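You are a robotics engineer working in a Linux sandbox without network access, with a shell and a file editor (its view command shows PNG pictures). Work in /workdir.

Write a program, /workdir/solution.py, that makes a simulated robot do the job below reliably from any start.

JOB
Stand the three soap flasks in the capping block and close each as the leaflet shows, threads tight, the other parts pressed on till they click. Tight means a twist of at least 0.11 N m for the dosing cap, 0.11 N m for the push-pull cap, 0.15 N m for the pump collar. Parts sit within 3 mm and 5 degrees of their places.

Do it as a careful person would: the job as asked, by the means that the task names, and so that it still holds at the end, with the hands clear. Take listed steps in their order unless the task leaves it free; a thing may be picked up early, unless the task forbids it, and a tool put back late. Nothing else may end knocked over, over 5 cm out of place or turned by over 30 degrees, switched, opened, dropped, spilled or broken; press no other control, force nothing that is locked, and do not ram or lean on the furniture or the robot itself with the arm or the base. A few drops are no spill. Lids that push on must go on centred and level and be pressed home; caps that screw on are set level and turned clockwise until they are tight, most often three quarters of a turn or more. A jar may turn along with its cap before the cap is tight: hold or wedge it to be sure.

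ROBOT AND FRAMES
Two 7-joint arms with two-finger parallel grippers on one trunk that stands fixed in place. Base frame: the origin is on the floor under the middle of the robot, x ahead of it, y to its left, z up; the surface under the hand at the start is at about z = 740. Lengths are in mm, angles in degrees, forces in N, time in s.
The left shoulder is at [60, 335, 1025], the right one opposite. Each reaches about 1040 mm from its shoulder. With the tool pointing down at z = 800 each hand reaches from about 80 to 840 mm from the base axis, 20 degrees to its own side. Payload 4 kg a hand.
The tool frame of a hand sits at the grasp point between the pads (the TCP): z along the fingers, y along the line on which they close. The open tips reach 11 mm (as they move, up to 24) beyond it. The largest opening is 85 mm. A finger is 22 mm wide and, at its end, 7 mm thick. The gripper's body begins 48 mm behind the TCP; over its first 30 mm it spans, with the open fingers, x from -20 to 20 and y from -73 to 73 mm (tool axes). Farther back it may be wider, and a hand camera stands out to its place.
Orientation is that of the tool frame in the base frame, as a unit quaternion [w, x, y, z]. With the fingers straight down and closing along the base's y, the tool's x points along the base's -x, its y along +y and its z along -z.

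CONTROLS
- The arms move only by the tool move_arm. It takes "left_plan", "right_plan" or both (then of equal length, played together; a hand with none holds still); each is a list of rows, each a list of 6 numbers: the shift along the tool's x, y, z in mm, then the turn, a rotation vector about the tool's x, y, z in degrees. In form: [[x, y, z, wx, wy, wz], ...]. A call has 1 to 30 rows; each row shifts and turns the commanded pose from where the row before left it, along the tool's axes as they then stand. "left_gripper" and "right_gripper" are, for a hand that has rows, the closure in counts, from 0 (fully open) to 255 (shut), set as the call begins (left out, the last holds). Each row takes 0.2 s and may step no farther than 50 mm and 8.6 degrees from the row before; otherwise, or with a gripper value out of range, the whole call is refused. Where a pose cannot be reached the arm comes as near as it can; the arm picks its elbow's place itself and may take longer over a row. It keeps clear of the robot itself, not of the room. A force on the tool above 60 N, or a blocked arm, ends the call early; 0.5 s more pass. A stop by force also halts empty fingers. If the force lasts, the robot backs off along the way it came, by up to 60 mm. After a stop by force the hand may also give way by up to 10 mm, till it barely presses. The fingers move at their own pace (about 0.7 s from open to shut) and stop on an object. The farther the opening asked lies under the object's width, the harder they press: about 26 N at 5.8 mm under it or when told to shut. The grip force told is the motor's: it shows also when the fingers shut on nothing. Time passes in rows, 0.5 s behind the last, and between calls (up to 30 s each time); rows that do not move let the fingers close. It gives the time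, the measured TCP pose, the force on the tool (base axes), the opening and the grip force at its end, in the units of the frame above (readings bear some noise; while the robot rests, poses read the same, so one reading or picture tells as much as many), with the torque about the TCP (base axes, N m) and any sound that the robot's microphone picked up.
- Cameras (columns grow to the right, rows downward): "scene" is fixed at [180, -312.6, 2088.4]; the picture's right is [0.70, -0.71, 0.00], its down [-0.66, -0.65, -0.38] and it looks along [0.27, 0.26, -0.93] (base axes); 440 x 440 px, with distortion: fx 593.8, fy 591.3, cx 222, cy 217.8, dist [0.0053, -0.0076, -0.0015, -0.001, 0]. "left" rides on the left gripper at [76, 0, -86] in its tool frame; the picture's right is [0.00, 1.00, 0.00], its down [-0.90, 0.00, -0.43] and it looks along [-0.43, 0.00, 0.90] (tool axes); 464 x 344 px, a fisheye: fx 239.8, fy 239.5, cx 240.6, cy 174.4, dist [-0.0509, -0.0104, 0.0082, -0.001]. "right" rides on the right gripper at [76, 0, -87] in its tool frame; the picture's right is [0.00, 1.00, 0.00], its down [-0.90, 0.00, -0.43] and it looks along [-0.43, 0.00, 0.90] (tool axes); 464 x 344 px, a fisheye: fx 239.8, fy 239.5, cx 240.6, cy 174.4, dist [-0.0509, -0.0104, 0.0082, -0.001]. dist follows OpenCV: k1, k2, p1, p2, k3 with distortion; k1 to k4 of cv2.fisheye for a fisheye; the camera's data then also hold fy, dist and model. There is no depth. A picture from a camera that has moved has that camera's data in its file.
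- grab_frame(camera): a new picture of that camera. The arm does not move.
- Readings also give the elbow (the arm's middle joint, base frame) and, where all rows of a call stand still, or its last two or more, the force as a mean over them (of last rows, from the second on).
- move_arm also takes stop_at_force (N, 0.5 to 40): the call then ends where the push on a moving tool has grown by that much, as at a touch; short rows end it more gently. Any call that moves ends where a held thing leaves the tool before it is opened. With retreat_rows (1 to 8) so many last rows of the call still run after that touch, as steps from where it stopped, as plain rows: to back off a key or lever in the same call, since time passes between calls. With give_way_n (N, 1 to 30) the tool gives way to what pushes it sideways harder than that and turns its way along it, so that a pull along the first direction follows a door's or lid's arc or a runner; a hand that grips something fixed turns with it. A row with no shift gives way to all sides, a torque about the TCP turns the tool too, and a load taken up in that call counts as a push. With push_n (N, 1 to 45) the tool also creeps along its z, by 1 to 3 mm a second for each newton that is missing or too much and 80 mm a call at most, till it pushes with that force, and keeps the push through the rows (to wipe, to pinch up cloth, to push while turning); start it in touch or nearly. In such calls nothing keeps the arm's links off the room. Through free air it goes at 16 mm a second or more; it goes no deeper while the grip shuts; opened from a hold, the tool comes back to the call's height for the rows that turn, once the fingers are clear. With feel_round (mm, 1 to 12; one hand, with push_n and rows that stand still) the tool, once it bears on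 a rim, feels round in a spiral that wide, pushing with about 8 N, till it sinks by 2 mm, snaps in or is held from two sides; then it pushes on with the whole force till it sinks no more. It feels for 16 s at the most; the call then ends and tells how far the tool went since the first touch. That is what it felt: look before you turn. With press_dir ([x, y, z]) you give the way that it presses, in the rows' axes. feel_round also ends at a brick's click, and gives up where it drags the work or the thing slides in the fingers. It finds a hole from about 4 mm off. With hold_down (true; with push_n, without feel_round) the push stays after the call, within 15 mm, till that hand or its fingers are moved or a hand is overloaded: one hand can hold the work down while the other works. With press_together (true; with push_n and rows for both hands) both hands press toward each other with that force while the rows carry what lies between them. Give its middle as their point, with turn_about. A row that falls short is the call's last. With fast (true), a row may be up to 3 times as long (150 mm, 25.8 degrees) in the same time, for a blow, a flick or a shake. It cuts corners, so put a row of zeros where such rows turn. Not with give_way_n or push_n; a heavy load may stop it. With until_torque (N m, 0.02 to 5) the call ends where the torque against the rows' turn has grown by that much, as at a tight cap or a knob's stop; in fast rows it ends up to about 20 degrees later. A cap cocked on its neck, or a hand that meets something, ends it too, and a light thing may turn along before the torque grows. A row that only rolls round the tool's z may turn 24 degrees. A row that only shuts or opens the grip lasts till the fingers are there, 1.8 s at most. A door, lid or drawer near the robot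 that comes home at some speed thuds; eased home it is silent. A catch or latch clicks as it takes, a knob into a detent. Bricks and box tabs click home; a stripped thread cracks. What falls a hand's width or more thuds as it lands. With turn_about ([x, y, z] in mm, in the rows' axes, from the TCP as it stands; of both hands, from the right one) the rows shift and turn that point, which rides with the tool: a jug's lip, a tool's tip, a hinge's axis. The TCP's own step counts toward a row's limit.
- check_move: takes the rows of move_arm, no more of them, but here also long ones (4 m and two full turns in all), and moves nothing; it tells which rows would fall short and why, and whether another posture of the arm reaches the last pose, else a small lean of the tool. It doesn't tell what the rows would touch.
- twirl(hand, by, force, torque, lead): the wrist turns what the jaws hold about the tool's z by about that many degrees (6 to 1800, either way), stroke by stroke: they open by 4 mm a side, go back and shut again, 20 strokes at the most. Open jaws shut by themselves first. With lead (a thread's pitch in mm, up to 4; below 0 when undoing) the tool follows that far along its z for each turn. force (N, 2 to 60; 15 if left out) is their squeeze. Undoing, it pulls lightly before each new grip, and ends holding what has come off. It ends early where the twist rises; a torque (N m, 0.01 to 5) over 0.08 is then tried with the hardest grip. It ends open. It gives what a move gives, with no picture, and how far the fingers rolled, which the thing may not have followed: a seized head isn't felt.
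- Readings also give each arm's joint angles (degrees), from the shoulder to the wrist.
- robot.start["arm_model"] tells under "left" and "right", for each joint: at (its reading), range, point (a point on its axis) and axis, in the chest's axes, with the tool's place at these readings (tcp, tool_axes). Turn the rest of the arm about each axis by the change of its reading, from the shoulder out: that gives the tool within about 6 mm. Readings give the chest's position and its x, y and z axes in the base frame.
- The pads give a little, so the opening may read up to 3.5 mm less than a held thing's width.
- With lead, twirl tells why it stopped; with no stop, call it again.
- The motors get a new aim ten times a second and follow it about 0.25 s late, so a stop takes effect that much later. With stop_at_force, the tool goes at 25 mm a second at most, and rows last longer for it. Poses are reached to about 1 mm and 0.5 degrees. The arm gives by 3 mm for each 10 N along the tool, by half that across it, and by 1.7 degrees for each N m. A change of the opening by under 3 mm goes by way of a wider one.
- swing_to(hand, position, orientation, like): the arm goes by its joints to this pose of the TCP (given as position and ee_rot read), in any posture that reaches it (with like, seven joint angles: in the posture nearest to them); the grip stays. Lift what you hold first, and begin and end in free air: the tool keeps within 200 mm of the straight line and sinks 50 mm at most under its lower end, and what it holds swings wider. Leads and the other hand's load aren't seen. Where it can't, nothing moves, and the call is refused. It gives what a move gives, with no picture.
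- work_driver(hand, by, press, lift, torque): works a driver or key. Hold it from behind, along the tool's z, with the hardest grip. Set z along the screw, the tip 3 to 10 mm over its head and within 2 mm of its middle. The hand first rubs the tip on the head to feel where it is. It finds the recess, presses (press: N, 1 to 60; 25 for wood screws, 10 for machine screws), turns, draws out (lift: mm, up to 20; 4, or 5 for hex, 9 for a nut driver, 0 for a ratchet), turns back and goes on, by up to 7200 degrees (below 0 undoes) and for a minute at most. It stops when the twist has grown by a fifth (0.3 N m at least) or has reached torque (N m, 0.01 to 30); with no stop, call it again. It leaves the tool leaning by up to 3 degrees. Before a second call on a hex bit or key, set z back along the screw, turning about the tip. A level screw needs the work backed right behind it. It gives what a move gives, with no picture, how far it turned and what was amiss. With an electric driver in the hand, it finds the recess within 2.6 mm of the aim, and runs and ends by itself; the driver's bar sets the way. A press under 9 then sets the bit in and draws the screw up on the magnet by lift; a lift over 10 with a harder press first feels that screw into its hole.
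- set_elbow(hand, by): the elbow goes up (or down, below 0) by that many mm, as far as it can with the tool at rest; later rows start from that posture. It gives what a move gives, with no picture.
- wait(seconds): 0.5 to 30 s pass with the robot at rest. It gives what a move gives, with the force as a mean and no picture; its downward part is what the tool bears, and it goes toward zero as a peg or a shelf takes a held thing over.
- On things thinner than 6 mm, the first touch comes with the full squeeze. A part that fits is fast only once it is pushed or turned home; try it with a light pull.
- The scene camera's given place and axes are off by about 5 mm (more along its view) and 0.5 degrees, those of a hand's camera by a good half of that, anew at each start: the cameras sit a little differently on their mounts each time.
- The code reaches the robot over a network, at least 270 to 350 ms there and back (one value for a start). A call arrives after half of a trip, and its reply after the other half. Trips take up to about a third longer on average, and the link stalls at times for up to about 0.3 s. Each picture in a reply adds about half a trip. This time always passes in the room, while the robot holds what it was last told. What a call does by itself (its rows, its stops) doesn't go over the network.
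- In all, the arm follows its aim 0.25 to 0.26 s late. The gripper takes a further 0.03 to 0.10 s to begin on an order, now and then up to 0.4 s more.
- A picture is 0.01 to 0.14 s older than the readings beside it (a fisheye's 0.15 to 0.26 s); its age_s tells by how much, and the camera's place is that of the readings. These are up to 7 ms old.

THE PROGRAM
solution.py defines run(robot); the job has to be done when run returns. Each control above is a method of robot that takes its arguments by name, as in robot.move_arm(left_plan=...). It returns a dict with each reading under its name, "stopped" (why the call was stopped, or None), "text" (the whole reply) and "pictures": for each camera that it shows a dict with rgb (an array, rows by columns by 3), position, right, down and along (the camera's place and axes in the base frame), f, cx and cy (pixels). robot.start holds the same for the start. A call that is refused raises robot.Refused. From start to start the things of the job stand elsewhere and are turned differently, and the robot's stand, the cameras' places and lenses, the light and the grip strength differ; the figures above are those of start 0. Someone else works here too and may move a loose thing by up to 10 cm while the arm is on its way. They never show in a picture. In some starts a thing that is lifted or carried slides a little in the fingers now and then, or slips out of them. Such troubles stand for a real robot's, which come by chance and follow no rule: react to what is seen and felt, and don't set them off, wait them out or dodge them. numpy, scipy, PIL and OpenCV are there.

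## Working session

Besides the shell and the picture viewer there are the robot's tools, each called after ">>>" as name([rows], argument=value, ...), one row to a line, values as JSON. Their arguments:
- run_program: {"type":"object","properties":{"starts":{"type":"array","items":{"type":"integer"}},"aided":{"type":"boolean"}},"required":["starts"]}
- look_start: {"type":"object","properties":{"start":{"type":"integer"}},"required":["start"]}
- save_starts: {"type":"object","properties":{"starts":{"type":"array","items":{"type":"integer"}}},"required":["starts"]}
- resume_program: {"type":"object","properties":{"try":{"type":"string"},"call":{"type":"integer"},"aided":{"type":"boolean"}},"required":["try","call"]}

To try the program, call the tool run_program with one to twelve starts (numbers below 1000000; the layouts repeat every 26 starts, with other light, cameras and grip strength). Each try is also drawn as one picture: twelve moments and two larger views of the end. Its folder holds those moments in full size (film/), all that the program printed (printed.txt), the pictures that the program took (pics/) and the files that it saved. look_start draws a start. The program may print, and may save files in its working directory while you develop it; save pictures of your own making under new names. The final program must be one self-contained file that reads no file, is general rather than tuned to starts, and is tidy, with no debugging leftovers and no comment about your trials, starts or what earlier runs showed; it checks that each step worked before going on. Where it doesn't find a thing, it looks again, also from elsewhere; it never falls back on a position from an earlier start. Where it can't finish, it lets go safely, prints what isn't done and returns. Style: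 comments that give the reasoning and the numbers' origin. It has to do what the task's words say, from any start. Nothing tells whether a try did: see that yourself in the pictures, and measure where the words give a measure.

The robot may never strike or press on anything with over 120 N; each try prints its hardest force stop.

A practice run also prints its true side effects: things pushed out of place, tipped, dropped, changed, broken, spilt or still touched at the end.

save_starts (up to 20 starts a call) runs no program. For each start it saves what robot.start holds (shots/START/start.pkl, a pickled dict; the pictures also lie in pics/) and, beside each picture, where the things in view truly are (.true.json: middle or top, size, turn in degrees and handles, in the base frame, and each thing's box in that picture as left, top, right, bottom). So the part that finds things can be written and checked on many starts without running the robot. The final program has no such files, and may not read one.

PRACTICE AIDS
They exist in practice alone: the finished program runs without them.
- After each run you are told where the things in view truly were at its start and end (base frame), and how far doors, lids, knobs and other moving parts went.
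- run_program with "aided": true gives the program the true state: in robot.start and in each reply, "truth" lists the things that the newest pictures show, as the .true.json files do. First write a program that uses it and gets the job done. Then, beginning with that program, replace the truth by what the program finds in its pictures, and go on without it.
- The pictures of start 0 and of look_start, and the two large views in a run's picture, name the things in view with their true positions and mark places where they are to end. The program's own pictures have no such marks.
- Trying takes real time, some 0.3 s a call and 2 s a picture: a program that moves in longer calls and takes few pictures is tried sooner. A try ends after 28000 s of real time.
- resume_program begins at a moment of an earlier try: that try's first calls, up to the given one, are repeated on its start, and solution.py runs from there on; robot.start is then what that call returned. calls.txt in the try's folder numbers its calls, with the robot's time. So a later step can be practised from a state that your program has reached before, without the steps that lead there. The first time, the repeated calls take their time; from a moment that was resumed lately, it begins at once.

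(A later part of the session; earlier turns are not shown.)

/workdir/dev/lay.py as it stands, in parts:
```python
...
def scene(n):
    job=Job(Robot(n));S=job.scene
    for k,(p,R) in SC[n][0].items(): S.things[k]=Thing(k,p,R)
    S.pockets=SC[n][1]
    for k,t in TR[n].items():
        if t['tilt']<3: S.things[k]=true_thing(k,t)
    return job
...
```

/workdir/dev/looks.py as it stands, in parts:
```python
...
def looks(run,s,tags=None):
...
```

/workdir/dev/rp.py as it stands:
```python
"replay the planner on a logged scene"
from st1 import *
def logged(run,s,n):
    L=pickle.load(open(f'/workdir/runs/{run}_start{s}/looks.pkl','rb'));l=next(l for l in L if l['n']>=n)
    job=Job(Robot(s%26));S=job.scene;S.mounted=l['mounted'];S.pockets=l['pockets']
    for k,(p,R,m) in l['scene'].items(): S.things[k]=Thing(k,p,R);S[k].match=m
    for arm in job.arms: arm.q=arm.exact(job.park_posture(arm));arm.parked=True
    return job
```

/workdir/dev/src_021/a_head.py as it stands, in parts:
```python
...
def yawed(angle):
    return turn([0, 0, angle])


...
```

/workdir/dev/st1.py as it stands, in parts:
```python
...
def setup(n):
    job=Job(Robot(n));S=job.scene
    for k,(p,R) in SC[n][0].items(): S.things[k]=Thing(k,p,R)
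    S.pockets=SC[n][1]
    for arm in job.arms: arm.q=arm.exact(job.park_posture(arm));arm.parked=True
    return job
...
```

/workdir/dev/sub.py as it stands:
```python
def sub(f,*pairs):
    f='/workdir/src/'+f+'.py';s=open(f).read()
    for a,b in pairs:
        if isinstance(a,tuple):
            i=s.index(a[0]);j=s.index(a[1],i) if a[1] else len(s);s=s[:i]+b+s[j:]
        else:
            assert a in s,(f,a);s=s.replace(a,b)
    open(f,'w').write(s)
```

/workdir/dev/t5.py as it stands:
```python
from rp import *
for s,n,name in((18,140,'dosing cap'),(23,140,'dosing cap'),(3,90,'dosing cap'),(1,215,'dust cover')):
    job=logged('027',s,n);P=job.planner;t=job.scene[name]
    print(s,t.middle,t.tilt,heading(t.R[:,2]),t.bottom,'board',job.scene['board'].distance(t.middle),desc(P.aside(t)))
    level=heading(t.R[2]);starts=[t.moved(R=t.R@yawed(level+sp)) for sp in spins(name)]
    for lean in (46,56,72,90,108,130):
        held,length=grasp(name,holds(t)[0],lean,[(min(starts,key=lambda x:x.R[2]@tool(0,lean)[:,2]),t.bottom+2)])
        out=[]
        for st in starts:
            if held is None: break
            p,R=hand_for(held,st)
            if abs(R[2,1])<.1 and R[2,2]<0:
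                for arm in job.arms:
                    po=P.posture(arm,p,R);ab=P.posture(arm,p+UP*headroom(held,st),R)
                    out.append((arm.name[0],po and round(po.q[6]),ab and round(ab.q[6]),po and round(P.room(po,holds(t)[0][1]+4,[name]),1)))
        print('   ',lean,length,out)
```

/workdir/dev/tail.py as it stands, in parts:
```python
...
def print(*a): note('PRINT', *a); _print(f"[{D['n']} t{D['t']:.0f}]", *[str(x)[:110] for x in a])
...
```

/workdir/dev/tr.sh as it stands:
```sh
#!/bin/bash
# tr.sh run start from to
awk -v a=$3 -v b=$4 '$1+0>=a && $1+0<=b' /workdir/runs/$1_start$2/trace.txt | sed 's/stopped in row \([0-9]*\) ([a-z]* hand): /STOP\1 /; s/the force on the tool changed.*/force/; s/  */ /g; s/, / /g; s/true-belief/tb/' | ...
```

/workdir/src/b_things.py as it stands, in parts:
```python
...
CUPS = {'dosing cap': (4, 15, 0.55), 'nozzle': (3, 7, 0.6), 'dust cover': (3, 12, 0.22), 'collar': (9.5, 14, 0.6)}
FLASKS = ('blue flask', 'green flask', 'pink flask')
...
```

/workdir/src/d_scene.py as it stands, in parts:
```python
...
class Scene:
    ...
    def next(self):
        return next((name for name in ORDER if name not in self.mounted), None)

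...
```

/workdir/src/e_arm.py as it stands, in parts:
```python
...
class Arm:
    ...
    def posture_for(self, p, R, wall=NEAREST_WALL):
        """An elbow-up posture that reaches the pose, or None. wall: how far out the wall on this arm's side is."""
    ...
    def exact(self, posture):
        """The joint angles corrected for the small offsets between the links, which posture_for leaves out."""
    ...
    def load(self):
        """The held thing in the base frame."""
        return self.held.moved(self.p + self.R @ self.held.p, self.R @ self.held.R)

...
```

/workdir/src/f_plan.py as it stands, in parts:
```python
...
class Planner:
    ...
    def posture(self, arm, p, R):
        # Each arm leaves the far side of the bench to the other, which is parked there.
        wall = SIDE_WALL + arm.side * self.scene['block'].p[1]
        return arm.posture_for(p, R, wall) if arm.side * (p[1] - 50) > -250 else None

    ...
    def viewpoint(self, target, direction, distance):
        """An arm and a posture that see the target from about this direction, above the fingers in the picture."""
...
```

```bash
cd /workdir/dev; cat > e.py <<'E'
from sub import sub
sub('d_scene',("**{name: ((90, 90),) for name in FLASKS + tuple(CUPS)}}","**dict.fromkeys(FLASKS, ((90, 90),)), **dict.fromkeys(CUPS, ((90, 0),))}"))
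E
python e.py; python t5.py | grep -v '^ '; ./tr.sh 027 3 326 334 170; echo; ./tr.sh 027 3 366 374 170; echo; ./tr.sh 027 1 484 494 170; grep -h REFUSED -B2 -A3 ../runs/027_start1[03]/trace.txt | cut -c1-150 | head -40
```

```text
18 [ 687.4 -390.   758. ] 90.00000000000001 -77.38710612627716 740.0 board 43.931196566261164 r0/0>90w36c10
23 [ 746.2 -174.3  758. ] 90.0 68.94642379992696 740.0 board 46.03716748776241 r18/18>90w36c12
3 [ 836.9 -314.3  758. ] 90.0 -6.764684373309799 740.0 board 48.83619393297078 r18/18>90w36c18
1 [ 780.  -326.8  753.8] 90.0 87.53455856535908 740.0 board 29.818955457767153 r23/18>90w28c27
326 t835 . mo r set_opening<close_ups 1 [759.8 -354.8 861.5] e [ 0.4 -0.2 -0.2] F [0.1 0.5 0.8] Tz 0.0 w 85.3 0.2 
327 t836 . sw r travel<close_ups 0 [759.8 -354.8 861.4] e [ 0.4 -0.2 -0.3] F [0.3 0.1 0.4] Tz -0.03 w 85.3 0.0 
328 t836 LOOK close_ups dosing cap tb [ 0.3 -0.7 -1. ] tool [-0.5 0.8 0.9] tilt 90 yaw 83.0 foot 737.0
328 t836 == MOUNT dosing cap
329 t843 . mo r set_opening<fingertips_on 1 [760.5 -354.4 862.6] e [1.1 0.2 0.9] F [2.1 0.9 2.0] Tz -0.03 w 8.3 39.2 
330 t845 . sw r travel<fingertips_on 0 [770.7 -349.4 850.8] e [-69.8 -36.7 24.3] F [-0.4 0.2 0.7] Tz 0.0 w 0.1 35.4 stopped (right hand): the held thing left the tool; th
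330 t845 PRINT dosing cap: the hand has run into something
331 t846 . mo r rise<free_hands 2 [769.3 -348.8 880.9] e [-1.4 0.6 0.1] F [-0.9 0.2 0.0] Tz 0.02 w 0.1 34.8 
332 t848 . sw r park<search 0 [769.0 -348.8 940.1] e [-0.3 0. 0.1] F [-0.2 0.0 0.1] Tz 0.04 w 0.1 34.4 
333 t851 . sw r park<search 0 [399.3 -350.1 1070.0] e [-0.7 -0.1 0. ] F [0.2 -0.9 -0.2] Tz 0.01 w 0.1 34.6 
334 t852 . mo l set_opening<overview 1 [399.8 449.8 1069.9] e [-0.2 -0.2 -0.1] F [0.9 -0.8 0.1] Tz 0.0 w 85.3 0.0 

366 t932 . mo r set_opening<close_ups 1 [759.0 -354.5 862.1] e [-0.2 -0.2 0.4] F [-0.4 1.0 -0.1] Tz 0.02 w 85.3 0.1 
367 t933 . sw r travel<close_ups 0 [759.0 -354.5 862.1] e [-0.2 -0.2 0.4] F [-0.5 0.2 0.0] Tz 0.0 w 85.3 0.2 
368 t933 LOOK close_ups dosing cap tb [ 0.5 -1. -1. ] tool [-0.4 1.1 0.9] tilt 90 yaw 83.0 foot 737.0
368 t933 == MOUNT dosing cap
369 t940 . mo r set_opening<fingertips_on 1 [759.3 -354.2 862.1] e [0.1 0.1 0.4] F [0.8 0.6 0.7] Tz 0.02 w 0.0 33.4 
370 t941 . sw r travel<fingertips_on 0 [760.0 -353.2 860.6] e [-80.5 -40.2 0.6] F [0.5 -0.2 0.6] Tz 0.0 w 0.0 23.2 stopped (right hand): the held thing left the tool; the
370 t941 PRINT dosing cap: the hand has run into something
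371 t942 . mo r rise<free_hands 2 [759.6 -353.6 892.4] e [-0.4 -0.4 1.8] F [0.3 -1.3 0.5] Tz 0.0 w 0.0 23.5 
372 t946 . sw r park<search 0 [400.1 -349.7 1069.8] e [ 0.1 0.3 -0.2] F [0.5 0.1 0.2] Tz 0.02 w 0.0 23.2 
373 t947 . mo l set_opening<overview 1 [400.1 450.0 1070.1] e [0.1 0. 0.1] F [0.5 -0.2 0.0] Tz 0.0 w 85.3 0.2 
374 t950 . sw l overview<search 0 [629.8 289.8 1059.9] e [-0.2 -0.2 -0.1] F [0.4 -0.6 -0.6] Tz 0.02 w 85.3 0.0 

484 t1282 . mo r set_opening<close_ups 1 [763.7 -334.8 876.2] e [-0.2 0.2 -0.2] F [0.9 0.6 0.3] Tz 0.0 w 85.1 0.0 
485 t1284 . sw r travel<close_ups 0 [763.8 -335.0 899.4] e [ 0.1 -0.2 -0.6] F [-0.3 -0.5 0.0] Tz -0.02 w 85.1 0.1 
486 t1287 . sw r travel<close_ups 0 [739.5 -254.3 899.9] e [ 0.6 0.4 -0.1] F [0.9 0.0 1.2] Tz 0.0 w 85.1 0.0 
487 t1289 . sw r travel<close_ups 0 [739.2 -254.9 846.8] e [ 0.3 -0.2 -0. ] F [0.3 -0.1 0.2] Tz 0.0 w 85.1 0.1 
488 t1289 LOOK close_ups dust cover tb [-1.9 -2.3 0.2] tool [1. 2.8 0.3] tilt 89 yaw 170.0 foot 736.0
489 t1296 . mo r set_opening<fingertips_on 1 [739.7 -254.7 847.7] e [ 0.8 -0. 0.9] F [0.8 0.6 3.6] Tz 0.11 w 25.2 34.1 
490 t1300 . sw r travel<fingertips_on 0 [787.1 -327.6 900.3] e [0. 0.5 0.3] F [0.6 -0.4 -2.2] Tz -0.02 w 24.7 33.9 
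491 t1302 . sw r travel<fingertips_on 0 [794.3 -326.6 845.5] e [ 7.2 1.5 28.1] F [0.0 0.3 27.8] Tz -0.1 w 24.7 33.8 
491 t1302 PRINT dust cover: the hand has run into something
492 t1303 . mo r rise<free_hands 2 [787.2 -327.8 846.4] e [ -7.1 -1.2 -29.1] F [-0.2 1.5 -1.8] Tz -0.01 w 24.7 33.6 
493 t1307 . sw r park<search 0 [400.0 -350.1 1069.9] e [ 0. -0.1 -0.1] F [-0.4 -0.4 -3.4] Tz 0.0 w 24.7 34.1 
494 t1308 . mo l set_opening<overview 1 [400.2 449.7 1070.2] e [ 0.2 -0.3 0.2] F [-0.6 -0.1 0.1] Tz -0.01 w 85.1 0.0 
152 t484 LOOK close_ups insert true-belief [ 0.   3.  -3.5] tool [1.5 3.  3.2] tilt 0 yaw 97.0 foot 740.0
153 t485  . mo l set_opening<close_ups 1 [401.7, -104.7, 877.6] e [-0.1 -0.2  0.4] F [-0.3, -0.4, 0.2] Tz 0.0 w 85.1 0.1   
154 t485 REFUSED swing_to it found no way there; nothing moved
155 t488  . sw l travel<close_ups 0 [428.4, -115.1, 876.6] e [ 0.3 -0.1  0.3] F [0.5, -0.4, -0.2] Tz 0.0 w 85.1 0.1   
156 t488 REFUSED swing_to it found no way there; nothing moved
157 t490  . sw l travel<close_ups 0 [425.4, -119.0, 877.2] e [-0.4 -0.6  1. ] F [-0.3, 0.4, -0.7] Tz -0.05 w 85.1 0.0   
158 t490 REFUSED swing_to it found no way there; nothing moved
158 t490 PRINT insert: the robot refused a swing (it found no way there; nothing moved)
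159 t492  . mo l rise<free_hands 2 [425.0, -119.6, 907.0] e [-0.8 -1.2  0.8] F [-0.1, 0.8, 0.3] Tz 0.01 w 85.1 0.1   
160 t495  . sw l park<search 0 [399.5, 450.2, 1070.4] e [-0.5  0.2  0.4] F [-0.6, 0.6, -0.3] Tz 0.0 w 85.1 0.0   
--
261 t813  . mo r rise<pick 3 [400.3, 182.0, 823.6] e [-0.5  0.5 -0.2] F [-0.1, 0.3, -1.0] Tz -0.02 w 52.2 32.5   
262 t815  . sw r travel<set_down 0 [400.0, 182.0, 940.3] e [-0.3  0.   0.3] F [-0.7, -0.6, -0.9] Tz -0.02 w 52.2 32.9   
263 t815 REFUSED swing_to it found no way there; nothing moved
264 t819  . sw r travel<set_down 0 [369.8, 111.3, 852.0] e [ 0.4  0.2 -0.9] F [-0.3, 0.2, -1.3] Tz 0.02 w 52.2 33.0   
265 t822  . sw r travel<set_down 0 [427.0, 171.9, 939.7] e [ 0.1  0.1 -0.3] F [0.2, -0.8, -1.5] Tz 0.0 w 52.2 32.9   
266 t824  . sw r travel<set_down 0 [426.9, 171.3, 851.3] e [ 0.  -0.5  0.1] F [0.2, -0.1, -1.4] Tz 0.0 w 52.2 32.9   
--
387 t1150 LOOK close_ups insert true-belief [-3.  -4.  -3.5] tool [ 4.6 -4.   0.8] tilt 0 yaw -139.0 foot 740.0
388 t1151  . mo l set_opening<close_ups 1 [434.7, 3.7, 868.9] e [ 0.5 -0.3  0.3] F [1.3, 0.5, 0.4] Tz 0.02 w 85.3 0.1   
389 t1151 REFUSED swing_to it found no way there; nothing moved
390 t1154  . sw l travel<close_ups 0 [534.0, -8.0, 905.8] e [-0.2 -0.1 -0.6] F [-0.1, -0.2, 0.0] Tz -0.01 w 85.3 0.1   
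391 t1154 REFUSED swing_to it found no way there; nothing moved
392 t1157  . sw l travel<close_ups 0 [514.8, -17.4, 889.9] e [-0.3 -0.  -0.4] F [-0.8, 0.5, -0.2] Tz 0.02 w 85.3 0.0   
393 t1157 REFUSED swing_to it found no way there; nothing moved
393 t1157 PRINT insert: the robot refused a swing (it found no way there; nothing moved)
394 t1158  . mo l rise<free_hands 2 [515.1, -17.0, 920.3] e [ 0.   0.4 -0. ] F [-0.9, 0.6, -1.1] Tz 0.02 w 85.3 0.0   
395 t1161  . sw l park<search 0 [399.8, 450.2, 1070.0] e [-0.2  0.2  0. ] F [0.2, -0.2, -0.3] Tz -0.01 w 85.3 0.1   
```

```bash
cd /workdir/dev; cat > t6.py <<'E'
from rp import *
for s,n in((10,152),(13,387)):
    L=pickle.load(open(f'/workdir/runs/027_start{s}/looks.pkl','rb'));l=next(l for l in L if l['n']>=n)
    job=logged('027',s,n);P=job.planner;t=job.scene['insert'];a=job.arms[0];a.q=a.exact(P.posture(a,l['p'],l['R']));a.parked=False
    print('from',a.q,P.posture(a,l['p'],l['R']).wrist)
    for ang in (90,180,270):
        arm,po=P.viewpoint(t.middle,yawed(ang)@[1,0,.8],180+27);print(s,ang,arm.name,po.p,'wrist',po.wrist,'elbow',po.elbow,po.q)
E
python t6.py; ./tr.sh 027 13 625 660 170 | grep -v TORQUE | tail -24
```

```text
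from [ 74.4  36.4  16.2  95.7  20.   38.8 103. ] [ 271.  -105.  1158.3]
10 90 left [419.2 -56.5 868.6] wrist [ 419.2  142.6 1105.8] elbow [ 247.9  174.4 1367.5] [ 39.6  35.4  17.1 113.4 -80.5  45.4 -50. ]
10 180 left [ 401.8 -104.5  877.2] wrist [ 271.  -104.5 1157.9] elbow [ 127.2   87.  1361.6] [ 74.5  36.8  16.2  95.4  20.   38.7 103. ]
10 270 left [ 414.7 -121.3  877.2] wrist [ 380.8 -247.7 1157.9] elbow [ 212.3    3.8 1242.5] [65.  58.8 11.5 47.6  8.4 91.4 46.5]
from [ 74.7  32.2  18.3 120.2  73.5  25.4  51.8] [ 236.7    4.  1107. ]
13 90 left [482.3  52.1 868.6] wrist [ 482.3  251.1 1105.8] elbow [ 297.   235.1 1359.3] [ 21.8  37.4  16.3 108.7 -68.9  54.2 -46.6]
13 180 left [434.2   4.  868.6] wrist [ 235.2    4.  1105.8] elbow [ 118.9  109.4 1378.3] [ 75.   32.9  18.2 120.   74.1  25.6  50.8]
13 270 left [469.9 -42.4 868.6] wrist [ 418.3 -234.7 1105.8] elbow [ 239.5   -0.  1214.3] [61.4 63.2 11.1 47.7 20.2 96.  48.3]
634 t1737 . sw l set_on<mount 0 [660.6 16.0 951.0] e [ 0.3 -0. 0.6] F [-0.7 0.9 0.1] Tz 0.01 w 25.7 32.3 
635 t1743 . mo l bear_down<set_on 30 [661.9 15.4 930.3] e [ 1.6 -0.6 15.9] F [0.0 0.1 0.2] Tz -0.01 w 25.7 32.9 STOP27 force
636 t1745 . mo l set_opening<release 1 [661.0 16.6 930.3] e [-0.9 1.2 0. ] F [1.0 -0.4 1.3] Tz -0.02 w 39.8 0.0 
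637 t1746 . mo l let_go<mount 1 [657.0 16.0 949.1] e [-0.8 0.5 -0.8] F [0.0 -0.1 -0.2] Tz 0.03 w 39.8 0.1 
638 t1747 . mo l rise<let_go 2 [657.0 15.7 985.6] e [-0.8 0.2 1.2] F [0.0 0.1 -0.1] Tz 0.05 w 39.8 0.0 
639 t1748 . mo l set_opening<fingertips_on 1 [656.9 15.5 984.9] e [-0.9 0. 0.5] F [-0.6 -0.6 0.4] Tz -0.01 w 0.0 27.2 
640 t1750 . sw l travel<fingertips_on 0 [669.0 14.2 964.2] e [-0.3 0.4 -0.5] F [0.0 0.7 0.8] Tz 0.02 w 0.0 26.4 
641 t1752 . sw l fingertips_on<press_home 0 [669.0 13.7 954.6] e [-0.3 -0.1 -0.1] F [-0.1 -0.6 -0.6] Tz 0.03 w 0.0 26.9 
642 t1754 . mo l bear_down<fingertips_on 12 [669.5 13.9 940.9] e [0.2 0.1 8.2] F [0.1 0.1 0.4] Tz -0.07 w 0.0 26.5 STOP10 force
643 t1760 . mo l bear_down<press_home 21 [674.5 12.9 940.8] e [ 5. -1. 24.9] F [0.8 0.3 4.1] Tz -0.01 w 0.0 22.9 STOP21 force
644 t1765 . mo l bear_down<press_home 21 [677.5 11.8 936.8] e [ 3. -1.1 21. ] F [0.2 2.0 25.9] Tz 0.0 w 0.0 22.8 
645 t1766 . mo l rise<press_home 2 [674.5 12.6 947.3] e [ 0. -0.3 -3.5] F [-1.1 -0.4 -1.2] Tz 0.02 w 0.0 26.5 
646 t1766 LOOK confirm pump head tb [-4.3 -0.1 3. ] tool [-3.3 1.2 -3.9] tilt 3 yaw -89.0 foot 889.0
646 t1766 TRACK pump head None None
647 t1768 . mo l set_opening<close_ups 1 [674.4 12.6 947.4] e [-0.1 -0.3 -3.4] F [0.0 0.0 0.5] Tz 0.01 w 85.3 0.0 
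648 t1770 . sw l travel<close_ups 0 [619.4 27.5 1009.2] e [-0.1 0.4 -0.3] F [0.0 0.1 -0.4] Tz -0.02 w 85.3 0.0 
649 t1770 LOOK close_ups pump head tb [-4.3 -0.1 3. ] tool [-3.9 1.2 -3.4] tilt 3 yaw -89.0 foot 889.0
650 t1772 . mo l set_opening<close_ups 1 [619.5 27.5 1009.3] e [-0. 0.4 -0.2] F [0.8 0.4 -0.1] Tz 0.01 w 85.3 0.1 
651 t1780 . sw l travel<close_ups 0 [618.2 15.1 1009.3] e [ 0.2 -0.2 -0.2] F [-0.9 0.2 -0.1] Tz -0.01 w 85.3 0.0 
652 t1780 LOOK close_ups pump head tb [-4.3 -0.1 3. ] tool [ 1.4 -0.1 -5.1] tilt 3 yaw -89.0 foot 889.0
652 t1780 TRACK pump head match 0.56 ('err' array([ 0.2 0.1 -3. ]))
653 t1784 . sw l park<withdraw 0 [399.9 450.2 1070.2] e [-0.1 0.2 0.2] F [-0.8 0.4 -0.5] Tz 0.0 w 85.3 0.1 
653 t1784 PRINT The three flasks stand in the block and are closed.
653 t1784 END cpu 323
```

```bash
cd /workdir/dev; for spec in 13:66 13:125 13:194 13:332 14:85 8:56 8:100 16:74 17:231; do s=${spec%:*}; n=${spec#*:}; echo "-- $spec"; ./tr.sh 027 $s $((n-9)) $n 400 | grep -E 'PICK| \. ' | sed 's/e \[[^]]*\] //; s/Tz [-0-9.]* //; s/stopped (\([a-z]*\) hand): the held thing left the tool.*/LEFT/' | awk '/PICK/{print substr($0,1,75);next} {l[++k]=$0} END{for(i=k-3;i<=k;i++)print l[i]}' | cut -c1-120; done
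```

```text
-- 13:66
57 t188 PICK blue flask left lean 0/0 cost 5 open 48 from [702.9 407.6 740.
63 t215 . mo l take_hold<pick 18 [702.8 407.5 822.7] F [-0.7 0.7 0.1] w 48.3 0.0 
64 t216 . mo l set_opening<grip 1 [703.0 408.0 823.1] F [-0.4 0.6 0.8] w 33.9 32.8 
65 t218 . mo l rise<pick 5 [702.5 408.0 909.2] F [0.8 -0.4 -1.4] w 33.9 32.8 
66 t221 . sw l travel<set_on 0 [685.5 283.3 898.3] F [0.7 -1.3 0.0] w 0.0 26.8 LEFT
-- 13:125
116 t363 PICK blue flask left lean 34/56 cost 34 open 66 from [695.4 356.1 
122 t398 . mo l take_hold<pick 11 [681.1 276.8 767.4] F [0.1 0.2 -0.2] w 66.4 0.1 
123 t400 . mo l set_opening<grip 1 [681.2 276.7 767.7] F [-0.3 0.3 0.4] w 52.2 32.7 
124 t401 . mo l rise<pick 3 [680.9 276.8 823.2] F [-0.4 -0.2 -1.9] w 52.2 32.4 
125 t404 . sw l travel<set_down 0 [680.9 276.6 940.1] F [-0.3 -0.1 -0.7] w 0.0 21.2 LEFT
-- 13:194
185 t606 PICK blue flask right lean 34/56 cost 29 open 66 from [481.2 179.7
191 t623 . mo r take_hold<pick 11 [401.6 179.6 767.4] F [0.0 0.0 -0.2] w 66.7 0.1 
192 t625 . mo r set_opening<grip 1 [401.5 179.6 767.6] F [0.5 0.2 0.5] w 52.0 32.3 
193 t626 . mo r rise<pick 3 [400.7 178.3 823.7] F [-0.1 -0.1 -0.8] w 52.0 32.6 
194 t629 . sw r travel<set_down 0 [400.2 178.1 939.8] F [-0.1 -1.0 0.0] w 0.0 19.0 LEFT
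-- 13:332
324 t985 PICK insert left lean 0/0 cost 7 open 30 from [554.4 -18.8 740. ] 
329 t994 . sw l take_hold<pick 0 [553.6 -18.7 799.3] F [0.7 -0.3 0.1] w 29.8 0.1 
330 t996 . mo l take_hold<pick 6 [554.2 -18.3 776.6] F [-0.6 0.2 -0.1] w 29.8 0.0 
331 t998 . mo l set_opening<grip 1 [554.4 -18.5 777.5] F [0.4 -0.7 -0.4] w 15.7 32.7 
332 t999 . mo l rise<pick 2 [553.8 -17.8 815.0] F [-0.1 0.2 0.5] w 0.3 14.5 
-- 14:85
76 t248 PICK blue flask left lean 0/0 cost 5 open 48 from [663.1 362.1 740.
82 t275 . mo l take_hold<pick 18 [663.9 361.9 822.9] F [0.0 0.5 0.1] w 48.5 0.0 
83 t277 . mo l set_opening<grip 1 [663.8 361.6 822.8] F [0.9 -1.3 -0.9] w 33.6 29.9 
84 t279 . mo l rise<pick 5 [663.6 364.1 908.5] F [0.1 -0.3 -2.3] w 33.6 29.6 
85 t282 . sw l travel<set_on 0 [646.4 277.9 899.8] F [-0.8 -1.1 -0.1] w 0.2 23.9 LEFT
-- 8:56
49 t142 PICK green flask left lean 0/0 cost 2 open 48 from [516.3 488.4 740
53 t152 . sw l take_hold<pick 0 [516.7 488.6 893.4] F [-0.5 0.4 0.2] w 48.6 0.0 
54 t157 . mo l take_hold<pick 18 [517.5 487.7 822.3] F [0.4 -0.3 0.7] w 48.6 0.1 
55 t158 . mo l set_opening<grip 1 [517.4 487.8 822.6] F [-0.7 -0.8 0.7] w 34.3 39.7 
56 t160 . mo l rise<pick 5 [516.6 487.1 908.6] F [-0.1 -0.8 -0.1] w 0.1 30.0 
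-- 8:100
93 t268 PICK pink flask left lean 12/12 cost 8 open 48 from [718. 423.2 740
97 t283 . sw l take_hold<pick 0 [716.7 421.6 894.4] F [0.7 -1.0 -0.4] w 48.3 0.1 
98 t288 . mo l take_hold<pick 19 [716.7 420.7 822.4] F [0.8 -0.4 0.3] w 48.3 0.0 
99 t289 . mo l set_opening<grip 1 [716.7 420.7 822.9] F [0.3 -0.4 -0.7] w 33.9 40.5 
100 t291 . mo l rise<pick 5 [715.6 422.4 910.8] F [-1.4 0.6 -0.4] w 0.1 32.3 
-- 16:74
65 t202 PICK blue flask left lean 0/0 cost 2 open 48 from [576.6 447.7 740.
71 t221 . mo l take_hold<pick 18 [577.3 447.5 822.4] F [-0.2 -0.1 0.2] w 47.6 0.0 
72 t223 . mo l set_opening<grip 1 [577.5 447.6 822.9] F [-0.2 0.4 -0.5] w 34.4 21.8 
73 t225 . mo l rise<pick 5 [576.4 447.3 909.0] F [0.2 1.0 -1.5] w 34.4 22.1 
74 t228 . sw l travel<set_on 0 [600.9 370.7 903.6] F [-0.2 -1.5 -0.5] w 0.0 17.4 LEFT
-- 17:231
228 t651 . mo l set_opening<grip 1 [496.5 -129.4 775.0] F [0.2 -0.6 -0.5] w 35.0 34.1 
229 t652 . mo l rise<pick 3 [496.8 -128.6 828.0] F [-0.3 0.1 -0.7] w 35.0 33.5 
230 t655 . sw l travel<set_on 0 [497.5 -128.4 979.6] F [0.7 -0.1 -0.5] w 35.0 33.7 
231 t657 . sw l travel<set_on 0 [660.7 85.1 950.9] F [0.5 0.2 0.1] w 0.0 22.6 thud LEFT
```

```bash
cd /workdir/runs; grep -l press_home */trace.txt; for f in 027_start{4,7,8,10,14,16} 026_start{5,11,12}; do awk '/== MOUNT/{m=$5 $6} /bear_down<set_on/ && (m=="pumphead"||m=="nozzle"){print m, $0}' $f/trace.txt | sed 's/stopped in row \([0-9]*\).*/STOP\1/; s/  */ /g; s/, / /g; s/ \. mo//; s/bear_down<set_on//' | cut -c1-130; done; grep -h -o "snap[a-z ']*\|click[a-z ']*" 027_start*/trace.txt | sort | uniq -c; grep -n "bear_down<press_home" 027_start13/trace.txt | cut -c1-330; grep -n -i "push_n" ../dev/src_021/*.py | cut -c1-200
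```

```text
026_start0/trace.txt
027_start13/trace.txt
nozzle 193 t505 r  29 [708.7 -0.2 904.5] e [-0.7 0.2 11.5] F [-0.9 -1.4 10.9] Tz 0.0 w 16.3 28.8 snap 
pumphead 287 t713 r  30 [709.9 -84.2 926.7] e [ 0.4 0.1 12. ] F [-0.9 0.9 0.6] Tz 0.01 w 26.0 28.7 snap STOP30
nozzle 197 t528 r  29 [658.7 -1.7 904.8] e [-0.1 0.3 11.9] F [-1.5 0.0 13.2] Tz 0.02 w 17.2 23.2 snap 
pumphead 281 t726 r  30 [661.3 -85.6 925.1] e [ 0.5 0.1 12.4] F [-0.8 -0.2 0.4] Tz 0.02 w 26.0 22.7 snap STOP30
nozzle 250 t659 l  29 [660.6 101.0 903.8] e [ 0.1 -0.5 11.5] F [0.2 0.1 1.2] Tz 0.01 w 17.1 39.6 snap STOP28
pumphead 335 t867 r  30 [658.8 16.6 928.8] e [ 1.5 0.5 14.4] F [-0.7 0.4 1.6] Tz -0.04 w 25.4 39.3 snap STOP30
nozzle 298 t845 l  29 [659.7 50.8 904.3] e [-0.2 0.8 12.5] F [-0.3 -0.1 -0.2] Tz 0.0 w 16.7 43.7 snap STOP29
pumphead 382 t1044 r  30 [660.8 -34.9 923.0] e [ 1.4 -0.4 10.7] F [0.0 -0.6 12.1] Tz 0.0 w 25.6 44.3 snap 
nozzle 356 t1001 l  29 [608.7 97.5 905.3] e [-0.1 -0.3 12.3] F [-0.7 0.8 2.1] Tz 0.01 w 15.9 29.4 snap STOP29
pumphead 447 t1227 r  30 [611.8 15.0 924.7] e [ 0.3 -0.3 12.8] F [-0.1 0.1 1.4] Tz -0.05 w 26.2 30.2 snap STOP30
nozzle 269 t757 l  29 [610.8 100.3 904.3] e [ 0.6 0. 12.4] F [-0.5 0.1 2.2] Tz -0.01 w 16.3 22.0 snap STOP27
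pumphead 359 t972 r  30 [610.2 15.4 922.9] e [ 0.5 -0.2 11.2] F [-1.7 0.5 0.7] Tz 0.0 w 25.3 22.0 snap STOP30
pumphead 152 t449 r  30 [658.7 -34.8 926.9] e [ 1.3 0.4 11.9] F [-0.2 -0.5 0.8] Tz 0.01 w 26.0 33.9 snap STOP30
pumphead 209 t598 l  30 [616.7 -66.1 893.5] e [ 0.9 -1.4 10.4] F [-0.9 1.8 11.6] Tz -0.03 w 15.4 26.7 snap 
pumphead 134 t346 r  30 [661.6 -35.1 937.1] e [ 1.4 1.3 23.2] F [0.0 -0.7 0.3] Tz 0.01 w 26.2 24.7 STOP22
pumphead 137 t354 r  30 [662.2 -34.7 926.5] e [ 0.4 1.7 12.6] F [-0.9 0.2 0.6] Tz 0.0 w 26.2 24.8 snap STOP29
      5 snap  
     28 snap stopped in row 
725:643 t1760  . mo l bear_down<press_home 21 [674.5, 12.9, 940.8] e [ 5.  -1.  24.9] F [0.8, 0.3, 4.1] Tz -0.01 w 0.0 22.9  stopped in row 21 (left hand): the force on the tool changed by as much as was asked; the commanded pose now l 
726:644 t1765  . mo l bear_down<press_home 21 [677.5, 11.8, 936.8] e [ 3.  -1.1 21. ] F [0.2, 2.0, 25.9] Tz 0.0 w 0.0 22.8   
```

```bash
cd /workdir/dev; cat > t7.py <<'E'
from rp import *
job=setup(0);out=set()
for f in glob.glob('/workdir/runs/02[4567]_start*/looks.pkl'):
    for l in pickle.load(open(f,'rb')):
        a=job.arms[l['arm']=='right'];po=a.posture_for(l['p'],l['R'],600)
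        if po and a.side*po.elbow[1]<130: out.add((tuple((po.elbow*[1,a.side,1]/10).round().astype(int).tolist()),tuple((po.wrist*[1,a.side,1]/10).round().astype(int).tolist())))
for o in sorted(out,key=lambda o:o[0][1])[:24]: print(o)
E
python t7.py
```

```text
((15, -4, 120), (26, -26, 100))
((23, -3, 117), (39, -26, 102))
((27, 0, 119), (46, -23, 109))
((17, 0, 126), (29, -18, 103))
((18, 0, 126), (31, -20, 106))
((28, 1, 120), (48, -21, 111))
((28, 1, 120), (48, -22, 112))
((21, 2, 127), (37, -20, 111))
((28, 2, 122), (48, -18, 109))
((16, 2, 129), (29, -19, 109))
((12, 2, 130), (23, -18, 108))
((15, 2, 129), (29, -19, 110))
((24, 3, 125), (43, -17, 109))
((27, 3, 123), (48, -20, 122))
((26, 3, 124), (46, -19, 112))
((25, 4, 126), (46, -16, 114))
((19, 4, 130), (36, -15, 111))
((27, 4, 125), (47, -15, 111))
((18, 4, 130), (34, -17, 113))
((19, 4, 130), (36, -14, 111))
((20, 4, 129), (36, -16, 111))
((24, 4, 127), (42, -15, 110))
((20, 4, 130), (36, -14, 111))
((23, 4, 128), (41, -13, 109))
```

```bash
cd /workdir/dev; for spec in 10:51 18:50 17:130 17:185 16:157; do s=${spec%:*}; n=${spec#*:}; ./tr.sh 027 $s $((n-6)) $n 150 | grep -E 'PICK|sight|TRACK'; done; for r in 121:135 183:193 213:228; do ./tr.sh 027 14 ${r%:*} ${r#*:} 400 | grep -v LOOK| grep -v TRACK | sed 's/Tz [-0-9.]* //; s/stopped (\([a-z]*\) hand): the held thing left the tool.*/LEFT/' | cut -c1-135; echo; done
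```

```text
47 t163 PICK nozzle left lean 12/12 cost 9 open 32 from [732.6 61.7 740. ] tilt 0 to [480. 120. 740.] held [-4.2 0. 29.2]
48 t184 . mo l set_opening<sight 1 [400.3 449.8 1069.5] e [ 0.3 -0.2 -0.5] F [0.4 -0.3 -0.3] Tz -0.01 w 31.7 0.1 
50 t192 . sw l travel<sight 0 [730.5 61.7 807.2] e [-0.1 -0.1 -0.6] F [-0.8 -0.7 -0.1] Tz 0.01 w 31.7 0.2 
51 t192 LOOK sight nozzle tb [16.4 91.3 -0. ] tool [ 14.4 -91.6 3.3] tilt 0 yaw -62.0 foot 740.0
51 t192 TRACK nozzle None None
47 t169 PICK insert right lean 12/12 cost 8 open 30 from [726.1 -12.4 740. ] tilt 0 to [480. -80. 740.] held [-6.1 0. 38. ]
48 t181 . mo r set_opening<sight 1 [676.2 -347.9 884.2] e [ 0.1 -0.3 -0.2] F [0.7 -0.3 0.2] Tz 0.0 w 29.4 0.0 
49 t186 . sw r travel<sight 0 [724.3 -12.8 816.5] e [ 0.1 0.3 -0.3] F [0.8 -0.8 0.1] Tz 0.02 w 29.6 0.0 
50 t186 LOOK sight insert tb [38.9 68.4 0. ] tool [ 57.9 -52. 12.1] tilt 0 yaw 162.0 foot 740.0
50 t186 TRACK insert None None
127 t386 TRACK green flask match 0.46 ('err' array([ 0.6 -3.3 -0. ]))
127 t386 PICK pink flask left lean 0/0 cost 15 open 66 from [704.3 149.5 740. ] tilt 0 to [480. 200. 740.] held [ 0. 0. 79.8]
128 t393 . mo l set_opening<sight 1 [660.1 1.6 917.7] e [-0.6 0.3 -0.9] F [-0.1 -0.2 0.9] Tz 0.0 w 66.4 0.0 
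129 t396 . sw l travel<sight 0 [704.2 149.6 908.3] e [-0.1 0.1 0.3] F [0.0 0.2 0.6] Tz -0.02 w 66.4 0.1 
130 t396 LOOK sight pink flask tb [-0.3 -1.5 -0. ] tool [-1.4 0.7 0. ] tilt 0 yaw -36.0 foot 740.0
130 t396 TRACK pink flask None None
181 t536 TRACK pink flask match 0.64 ('err' array([ 0.3 -2.9 -0. ]))
181 t536 PICK insert left lean 0/0 cost 11 open 30 from [523.3 88.6 740. ] tilt 0 to [660.8 84.6 859. ] held [ 0. 0. 37.]
182 t542 . mo l set_opening<sight 1 [399.9 450.0 1070.8] e [-0.1 0. 0.8] F [-0.7 0.1 -0.9] Tz 0.01 w 29.5 0.0 
184 t548 . sw l travel<sight 0 [523.0 88.0 814.7] e [-0.3 -0.6 -0.3] F [-1.1 0.5 0.8] Tz -0.01 w 29.5 0.0 
185 t548 LOOK sight insert tb [-81.3 -52.6 0. ] tool [95.1 18.3 -0. ] tilt 0 yaw -38.0 foot 740.0
185 t548 TRACK insert None None
153 t464 TRACK insert match 0.79 ('err' array([-0.3 -0.5 -0. ]))
153 t464 PICK dosing cap left lean 0/0 cost 1 open 50 from [480. 40. 740.] tilt 0 to [610.5 184.2 854. ] held [ 0. 0. 34.9]
154 t466 . mo l set_opening<sight 1 [610.5 184.0 936.2] e [-0.3 -0.1 -0. ] F [-0.2 0.4 1.5] Tz 0.02 w 49.9 0.0 
155 t468 . sw l travel<sight 0 [479.6 40.1 899.9] e [-0.4 0.1 -0.1] F [-0.5 -0.1 -0.2] Tz -0.02 w 49.9 0.1 
156 t470 . sw l travel<sight 0 [480.1 40.3 827.5] e [ 0.1 0.3 -0.5] F [0.4 0.1 -0.4] Tz -0.02 w 49.9 0.1 
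157 t470 LOOK sight dosing cap tb [-1. 1. 0.] tool [-1.3 -0.6 0. ] tilt 0 yaw 158.0 foot 740.0
157 t470 TRACK dosing cap None None
121 t399 . sw l travel<sight 0 [602.4 409.9 899.9] e [-0.2 0.3 -0.1] F [0.1 0.2 -1.0] w 59.4 0.0 
122 t400 . sw l travel<sight 0 [602.6 409.6 822.1] e [-0. 0. -0.6] F [-0.4 0.7 -0.1] w 59.4 0.0 
124 t402 . sw l take_hold<pick 0 [602.6 409.7 807.6] e [-0.1 0.4 -0.1] F [0.6 0.5 -0.2] w 59.4 0.0 
125 t406 . mo l take_hold<pick 11 [603.2 409.4 765.5] e [0.5 0.1 0.8] F [0.7 0.7 0.0] w 59.4 0.1 
126 t408 . mo l set_opening<grip 1 [603.2 409.5 765.5] e [0.5 0.2 0.8] F [0.6 -0.2 0.5] w 52.1 29.5 
127 t409 . mo l rise<pick 3 [602.9 409.5 823.5] e [0.2 0.2 0.8] F [-0.1 0.0 -1.5] w 52.1 29.7 
128 t413 . sw l travel<set_down 0 [602.7 409.4 940.1] e [-0.2 -0.1 0.1] F [-0.2 0.5 -1.4] w 52.1 30.5 
129 t420 . sw l travel<set_down 0 [383.5 67.5 939.6] e [-0.1 -0. -0.4] F [0.1 0.2 -2.4] w 52.1 29.7 
130 t422 . sw l travel<set_down 0 [403.3 49.2 855.7] e [ 0.3 -2.6 5.6] F [-1.5 -2.3 12.1] w 26.9 29.4 
130 t422 PRINT blue flask: the blue flask slid so far that the fingers hold it by another part
131 t423 . mo l rise<free_hands 1 [402.8 52.2 867.0] e [-0.2 0.4 -0.1] F [-0.1 0.2 -2.1] w 26.9 30.1 
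132 t426 . sw l travel<set_down 0 [397.6 51.2 855.4] e [ 0.6 -0.6 5.3] F [0.1 0.3 10.1] w 26.9 29.8 
133 t427 . mo l bear_down<set_down 22 [397.6 50.8 855.4] e [ 0.6 -1. 47.3] F [-0.6 0.7 -1.0] w 26.9 30.1 STOP2 force
134 t429 . mo l set_opening<release 1 [397.6 51.7 855.8] e [0. 0.9 0.4] F [-0.6 0.0 -0.3] w 47.9 0.1 
135 t431 . mo l rise<let_go 5 [397.0 53.1 945.1] e [-0.6 2.3 0.8] F [1.4 -0.5 0.2] w 47.9 0.2 

183 t573 . mo l rise<let_go 5 [610.3 101.0 917.7] e [-0.2 2. 0.9] F [-0.3 1.0 0.4] w 48.3 0.1 
184 t573 == MOUNT pink flask
184 t573 PICK pink flask left lean 0/0 cost 3 open 48 from [419.5 515.4 740. ] tilt 0 to [610.4 15.4 748. ] held [ 0. 0. 82.1]
185 t579 . mo l set_opening<sight 1 [610.2 100.6 917.6] e [-0.3 1.6 0.8] F [0.7 -0.2 0.3] w 48.3 0.1 
186 t584 . sw l travel<sight 0 [419.5 515.0 907.6] e [-0. -0.4 -0.4] F [-0.2 0.2 0.1] w 48.3 0.0 
188 t586 . sw l take_hold<pick 0 [419.6 516.2 892.5] e [-0.1 0.4 -0.5] F [-0.2 0.6 -0.1] w 48.3 0.0 
189 t590 . mo l take_hold<pick 18 [420.1 516.0 823.3] e [0.4 0.2 1.2] F [-0.2 0.0 0.3] w 48.3 0.0 
190 t592 . mo l set_opening<grip 1 [420.0 516.1 823.6] e [0.3 0.3 1.5] F [0.7 0.8 0.4] w 34.6 29.5 
191 t594 . mo l rise<pick 5 [419.7 516.3 908.4] e [-0. 0.5 0.4] F [-0.7 0.6 -1.0] w 20.6 2.2 
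191 t594 PRINT pink flask: the pink flask slid so far that the fingers hold it by another part
192 t595 . mo l rise<free_hands 1 [419.3 516.1 908.7] e [ -0.4 0.3 -16.3] F [-0.6 0.0 1.2] w 0.0 25.4 STOP1 the held thing left the too
192 t595 PRINT pink flask: the pink flask slipped out of the fingers
193 t596 . mo l rise<free_hands 2 [418.4 515.2 937.9] e [-0.9 -0.9 -0.8] F [-0.5 -0.3 -0.1] w 0.0 24.2 

214 t651 . sw r overview<search 0 [399.7 -349.7 1069.9] e [-0.3 0.3 -0.1] F [-0.4 0.7 0.3] w 84.8 0.1 
214 t651 == MOUNT pink flask
214 t651 PICK pink flask left lean 0/0 cost 4 open 48 from [420.3 518.5 740. ] tilt 0 to [610.4 15.4 748. ] held [ 0. 0. 82.1]
215 t664 . mo l set_opening<sight 1 [400.2 449.7 1070.0] e [ 0.2 -0.3 0. ] F [-0.9 0.7 -0.3] w 48.3 0.0 
216 t666 . sw l travel<sight 0 [419.7 518.3 907.9] e [-0.6 -0.2 -0.1] F [0.1 0.7 0.4] w 48.3 0.1 
218 t668 . sw l take_hold<pick 0 [420.1 519.1 892.5] e [-0.2 0.3 -0.5] F [0.2 0.4 0.3] w 48.3 0.1 
219 t673 . mo l take_hold<pick 18 [420.5 519.3 822.9] e [0.2 0.5 0.8] F [-1.1 -0.4 0.0] w 48.3 0.0 
220 t674 . mo l set_opening<grip 1 [420.7 519.3 823.0] e [0.4 0.5 0.9] F [0.1 0.9 0.5] w 34.9 30.0 
221 t676 . mo l rise<pick 5 [420.4 519.7 909.4] e [0.1 0.9 1.4] F [-0.3 0.0 -1.5] w 27.1 30.2 
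221 t676 PRINT pink flask: the pink flask slid so far that the fingers hold it by another part
222 t677 . mo l rise<free_hands 1 [421.5 518.9 925.9] e [1.2 0.1 0.9] F [-0.1 0.1 -1.9] w 27.1 30.0 
223 t681 . sw l travel<set_down 0 [400.5 59.4 899.9] e [-0.1 -0.6 -0.1] F [0.8 -0.3 -0.7] w 27.1 30.1 
224 t683 . sw l travel<set_down 0 [401.2 59.7 861.6] e [ 0.6 -0.3 8.7] F [-3.4 3.7 17.4] w 27.1 29.7 
224 t683 PRINT pink flask: the hand has run into something
225 t684 . mo l rise<free_hands 1 [400.6 60.9 870.3] e [-0.6 1.2 -8.3] F [-0.4 0.5 -0.8] w 27.1 29.3 
226 t686 . sw l travel<set_down 0 [400.7 57.9 861.5] e [ 0.2 -2.3 8.6] F [-2.9 -0.4 14.7] w 27.1 29.9 
227 t687 . mo l bear_down<set_down 22 [400.4 58.8 861.5] e [-0.1 -1.4 50.6] F [-1.3 -0.5 0.8] w 27.1 30.0 STOP2 force
228 t688 . mo l set_opening<release 1 [400.4 60.4 861.7] e [0. 1.6 0.2] F [0.2 -0.4 -0.3] w 47.4 0.3 
```

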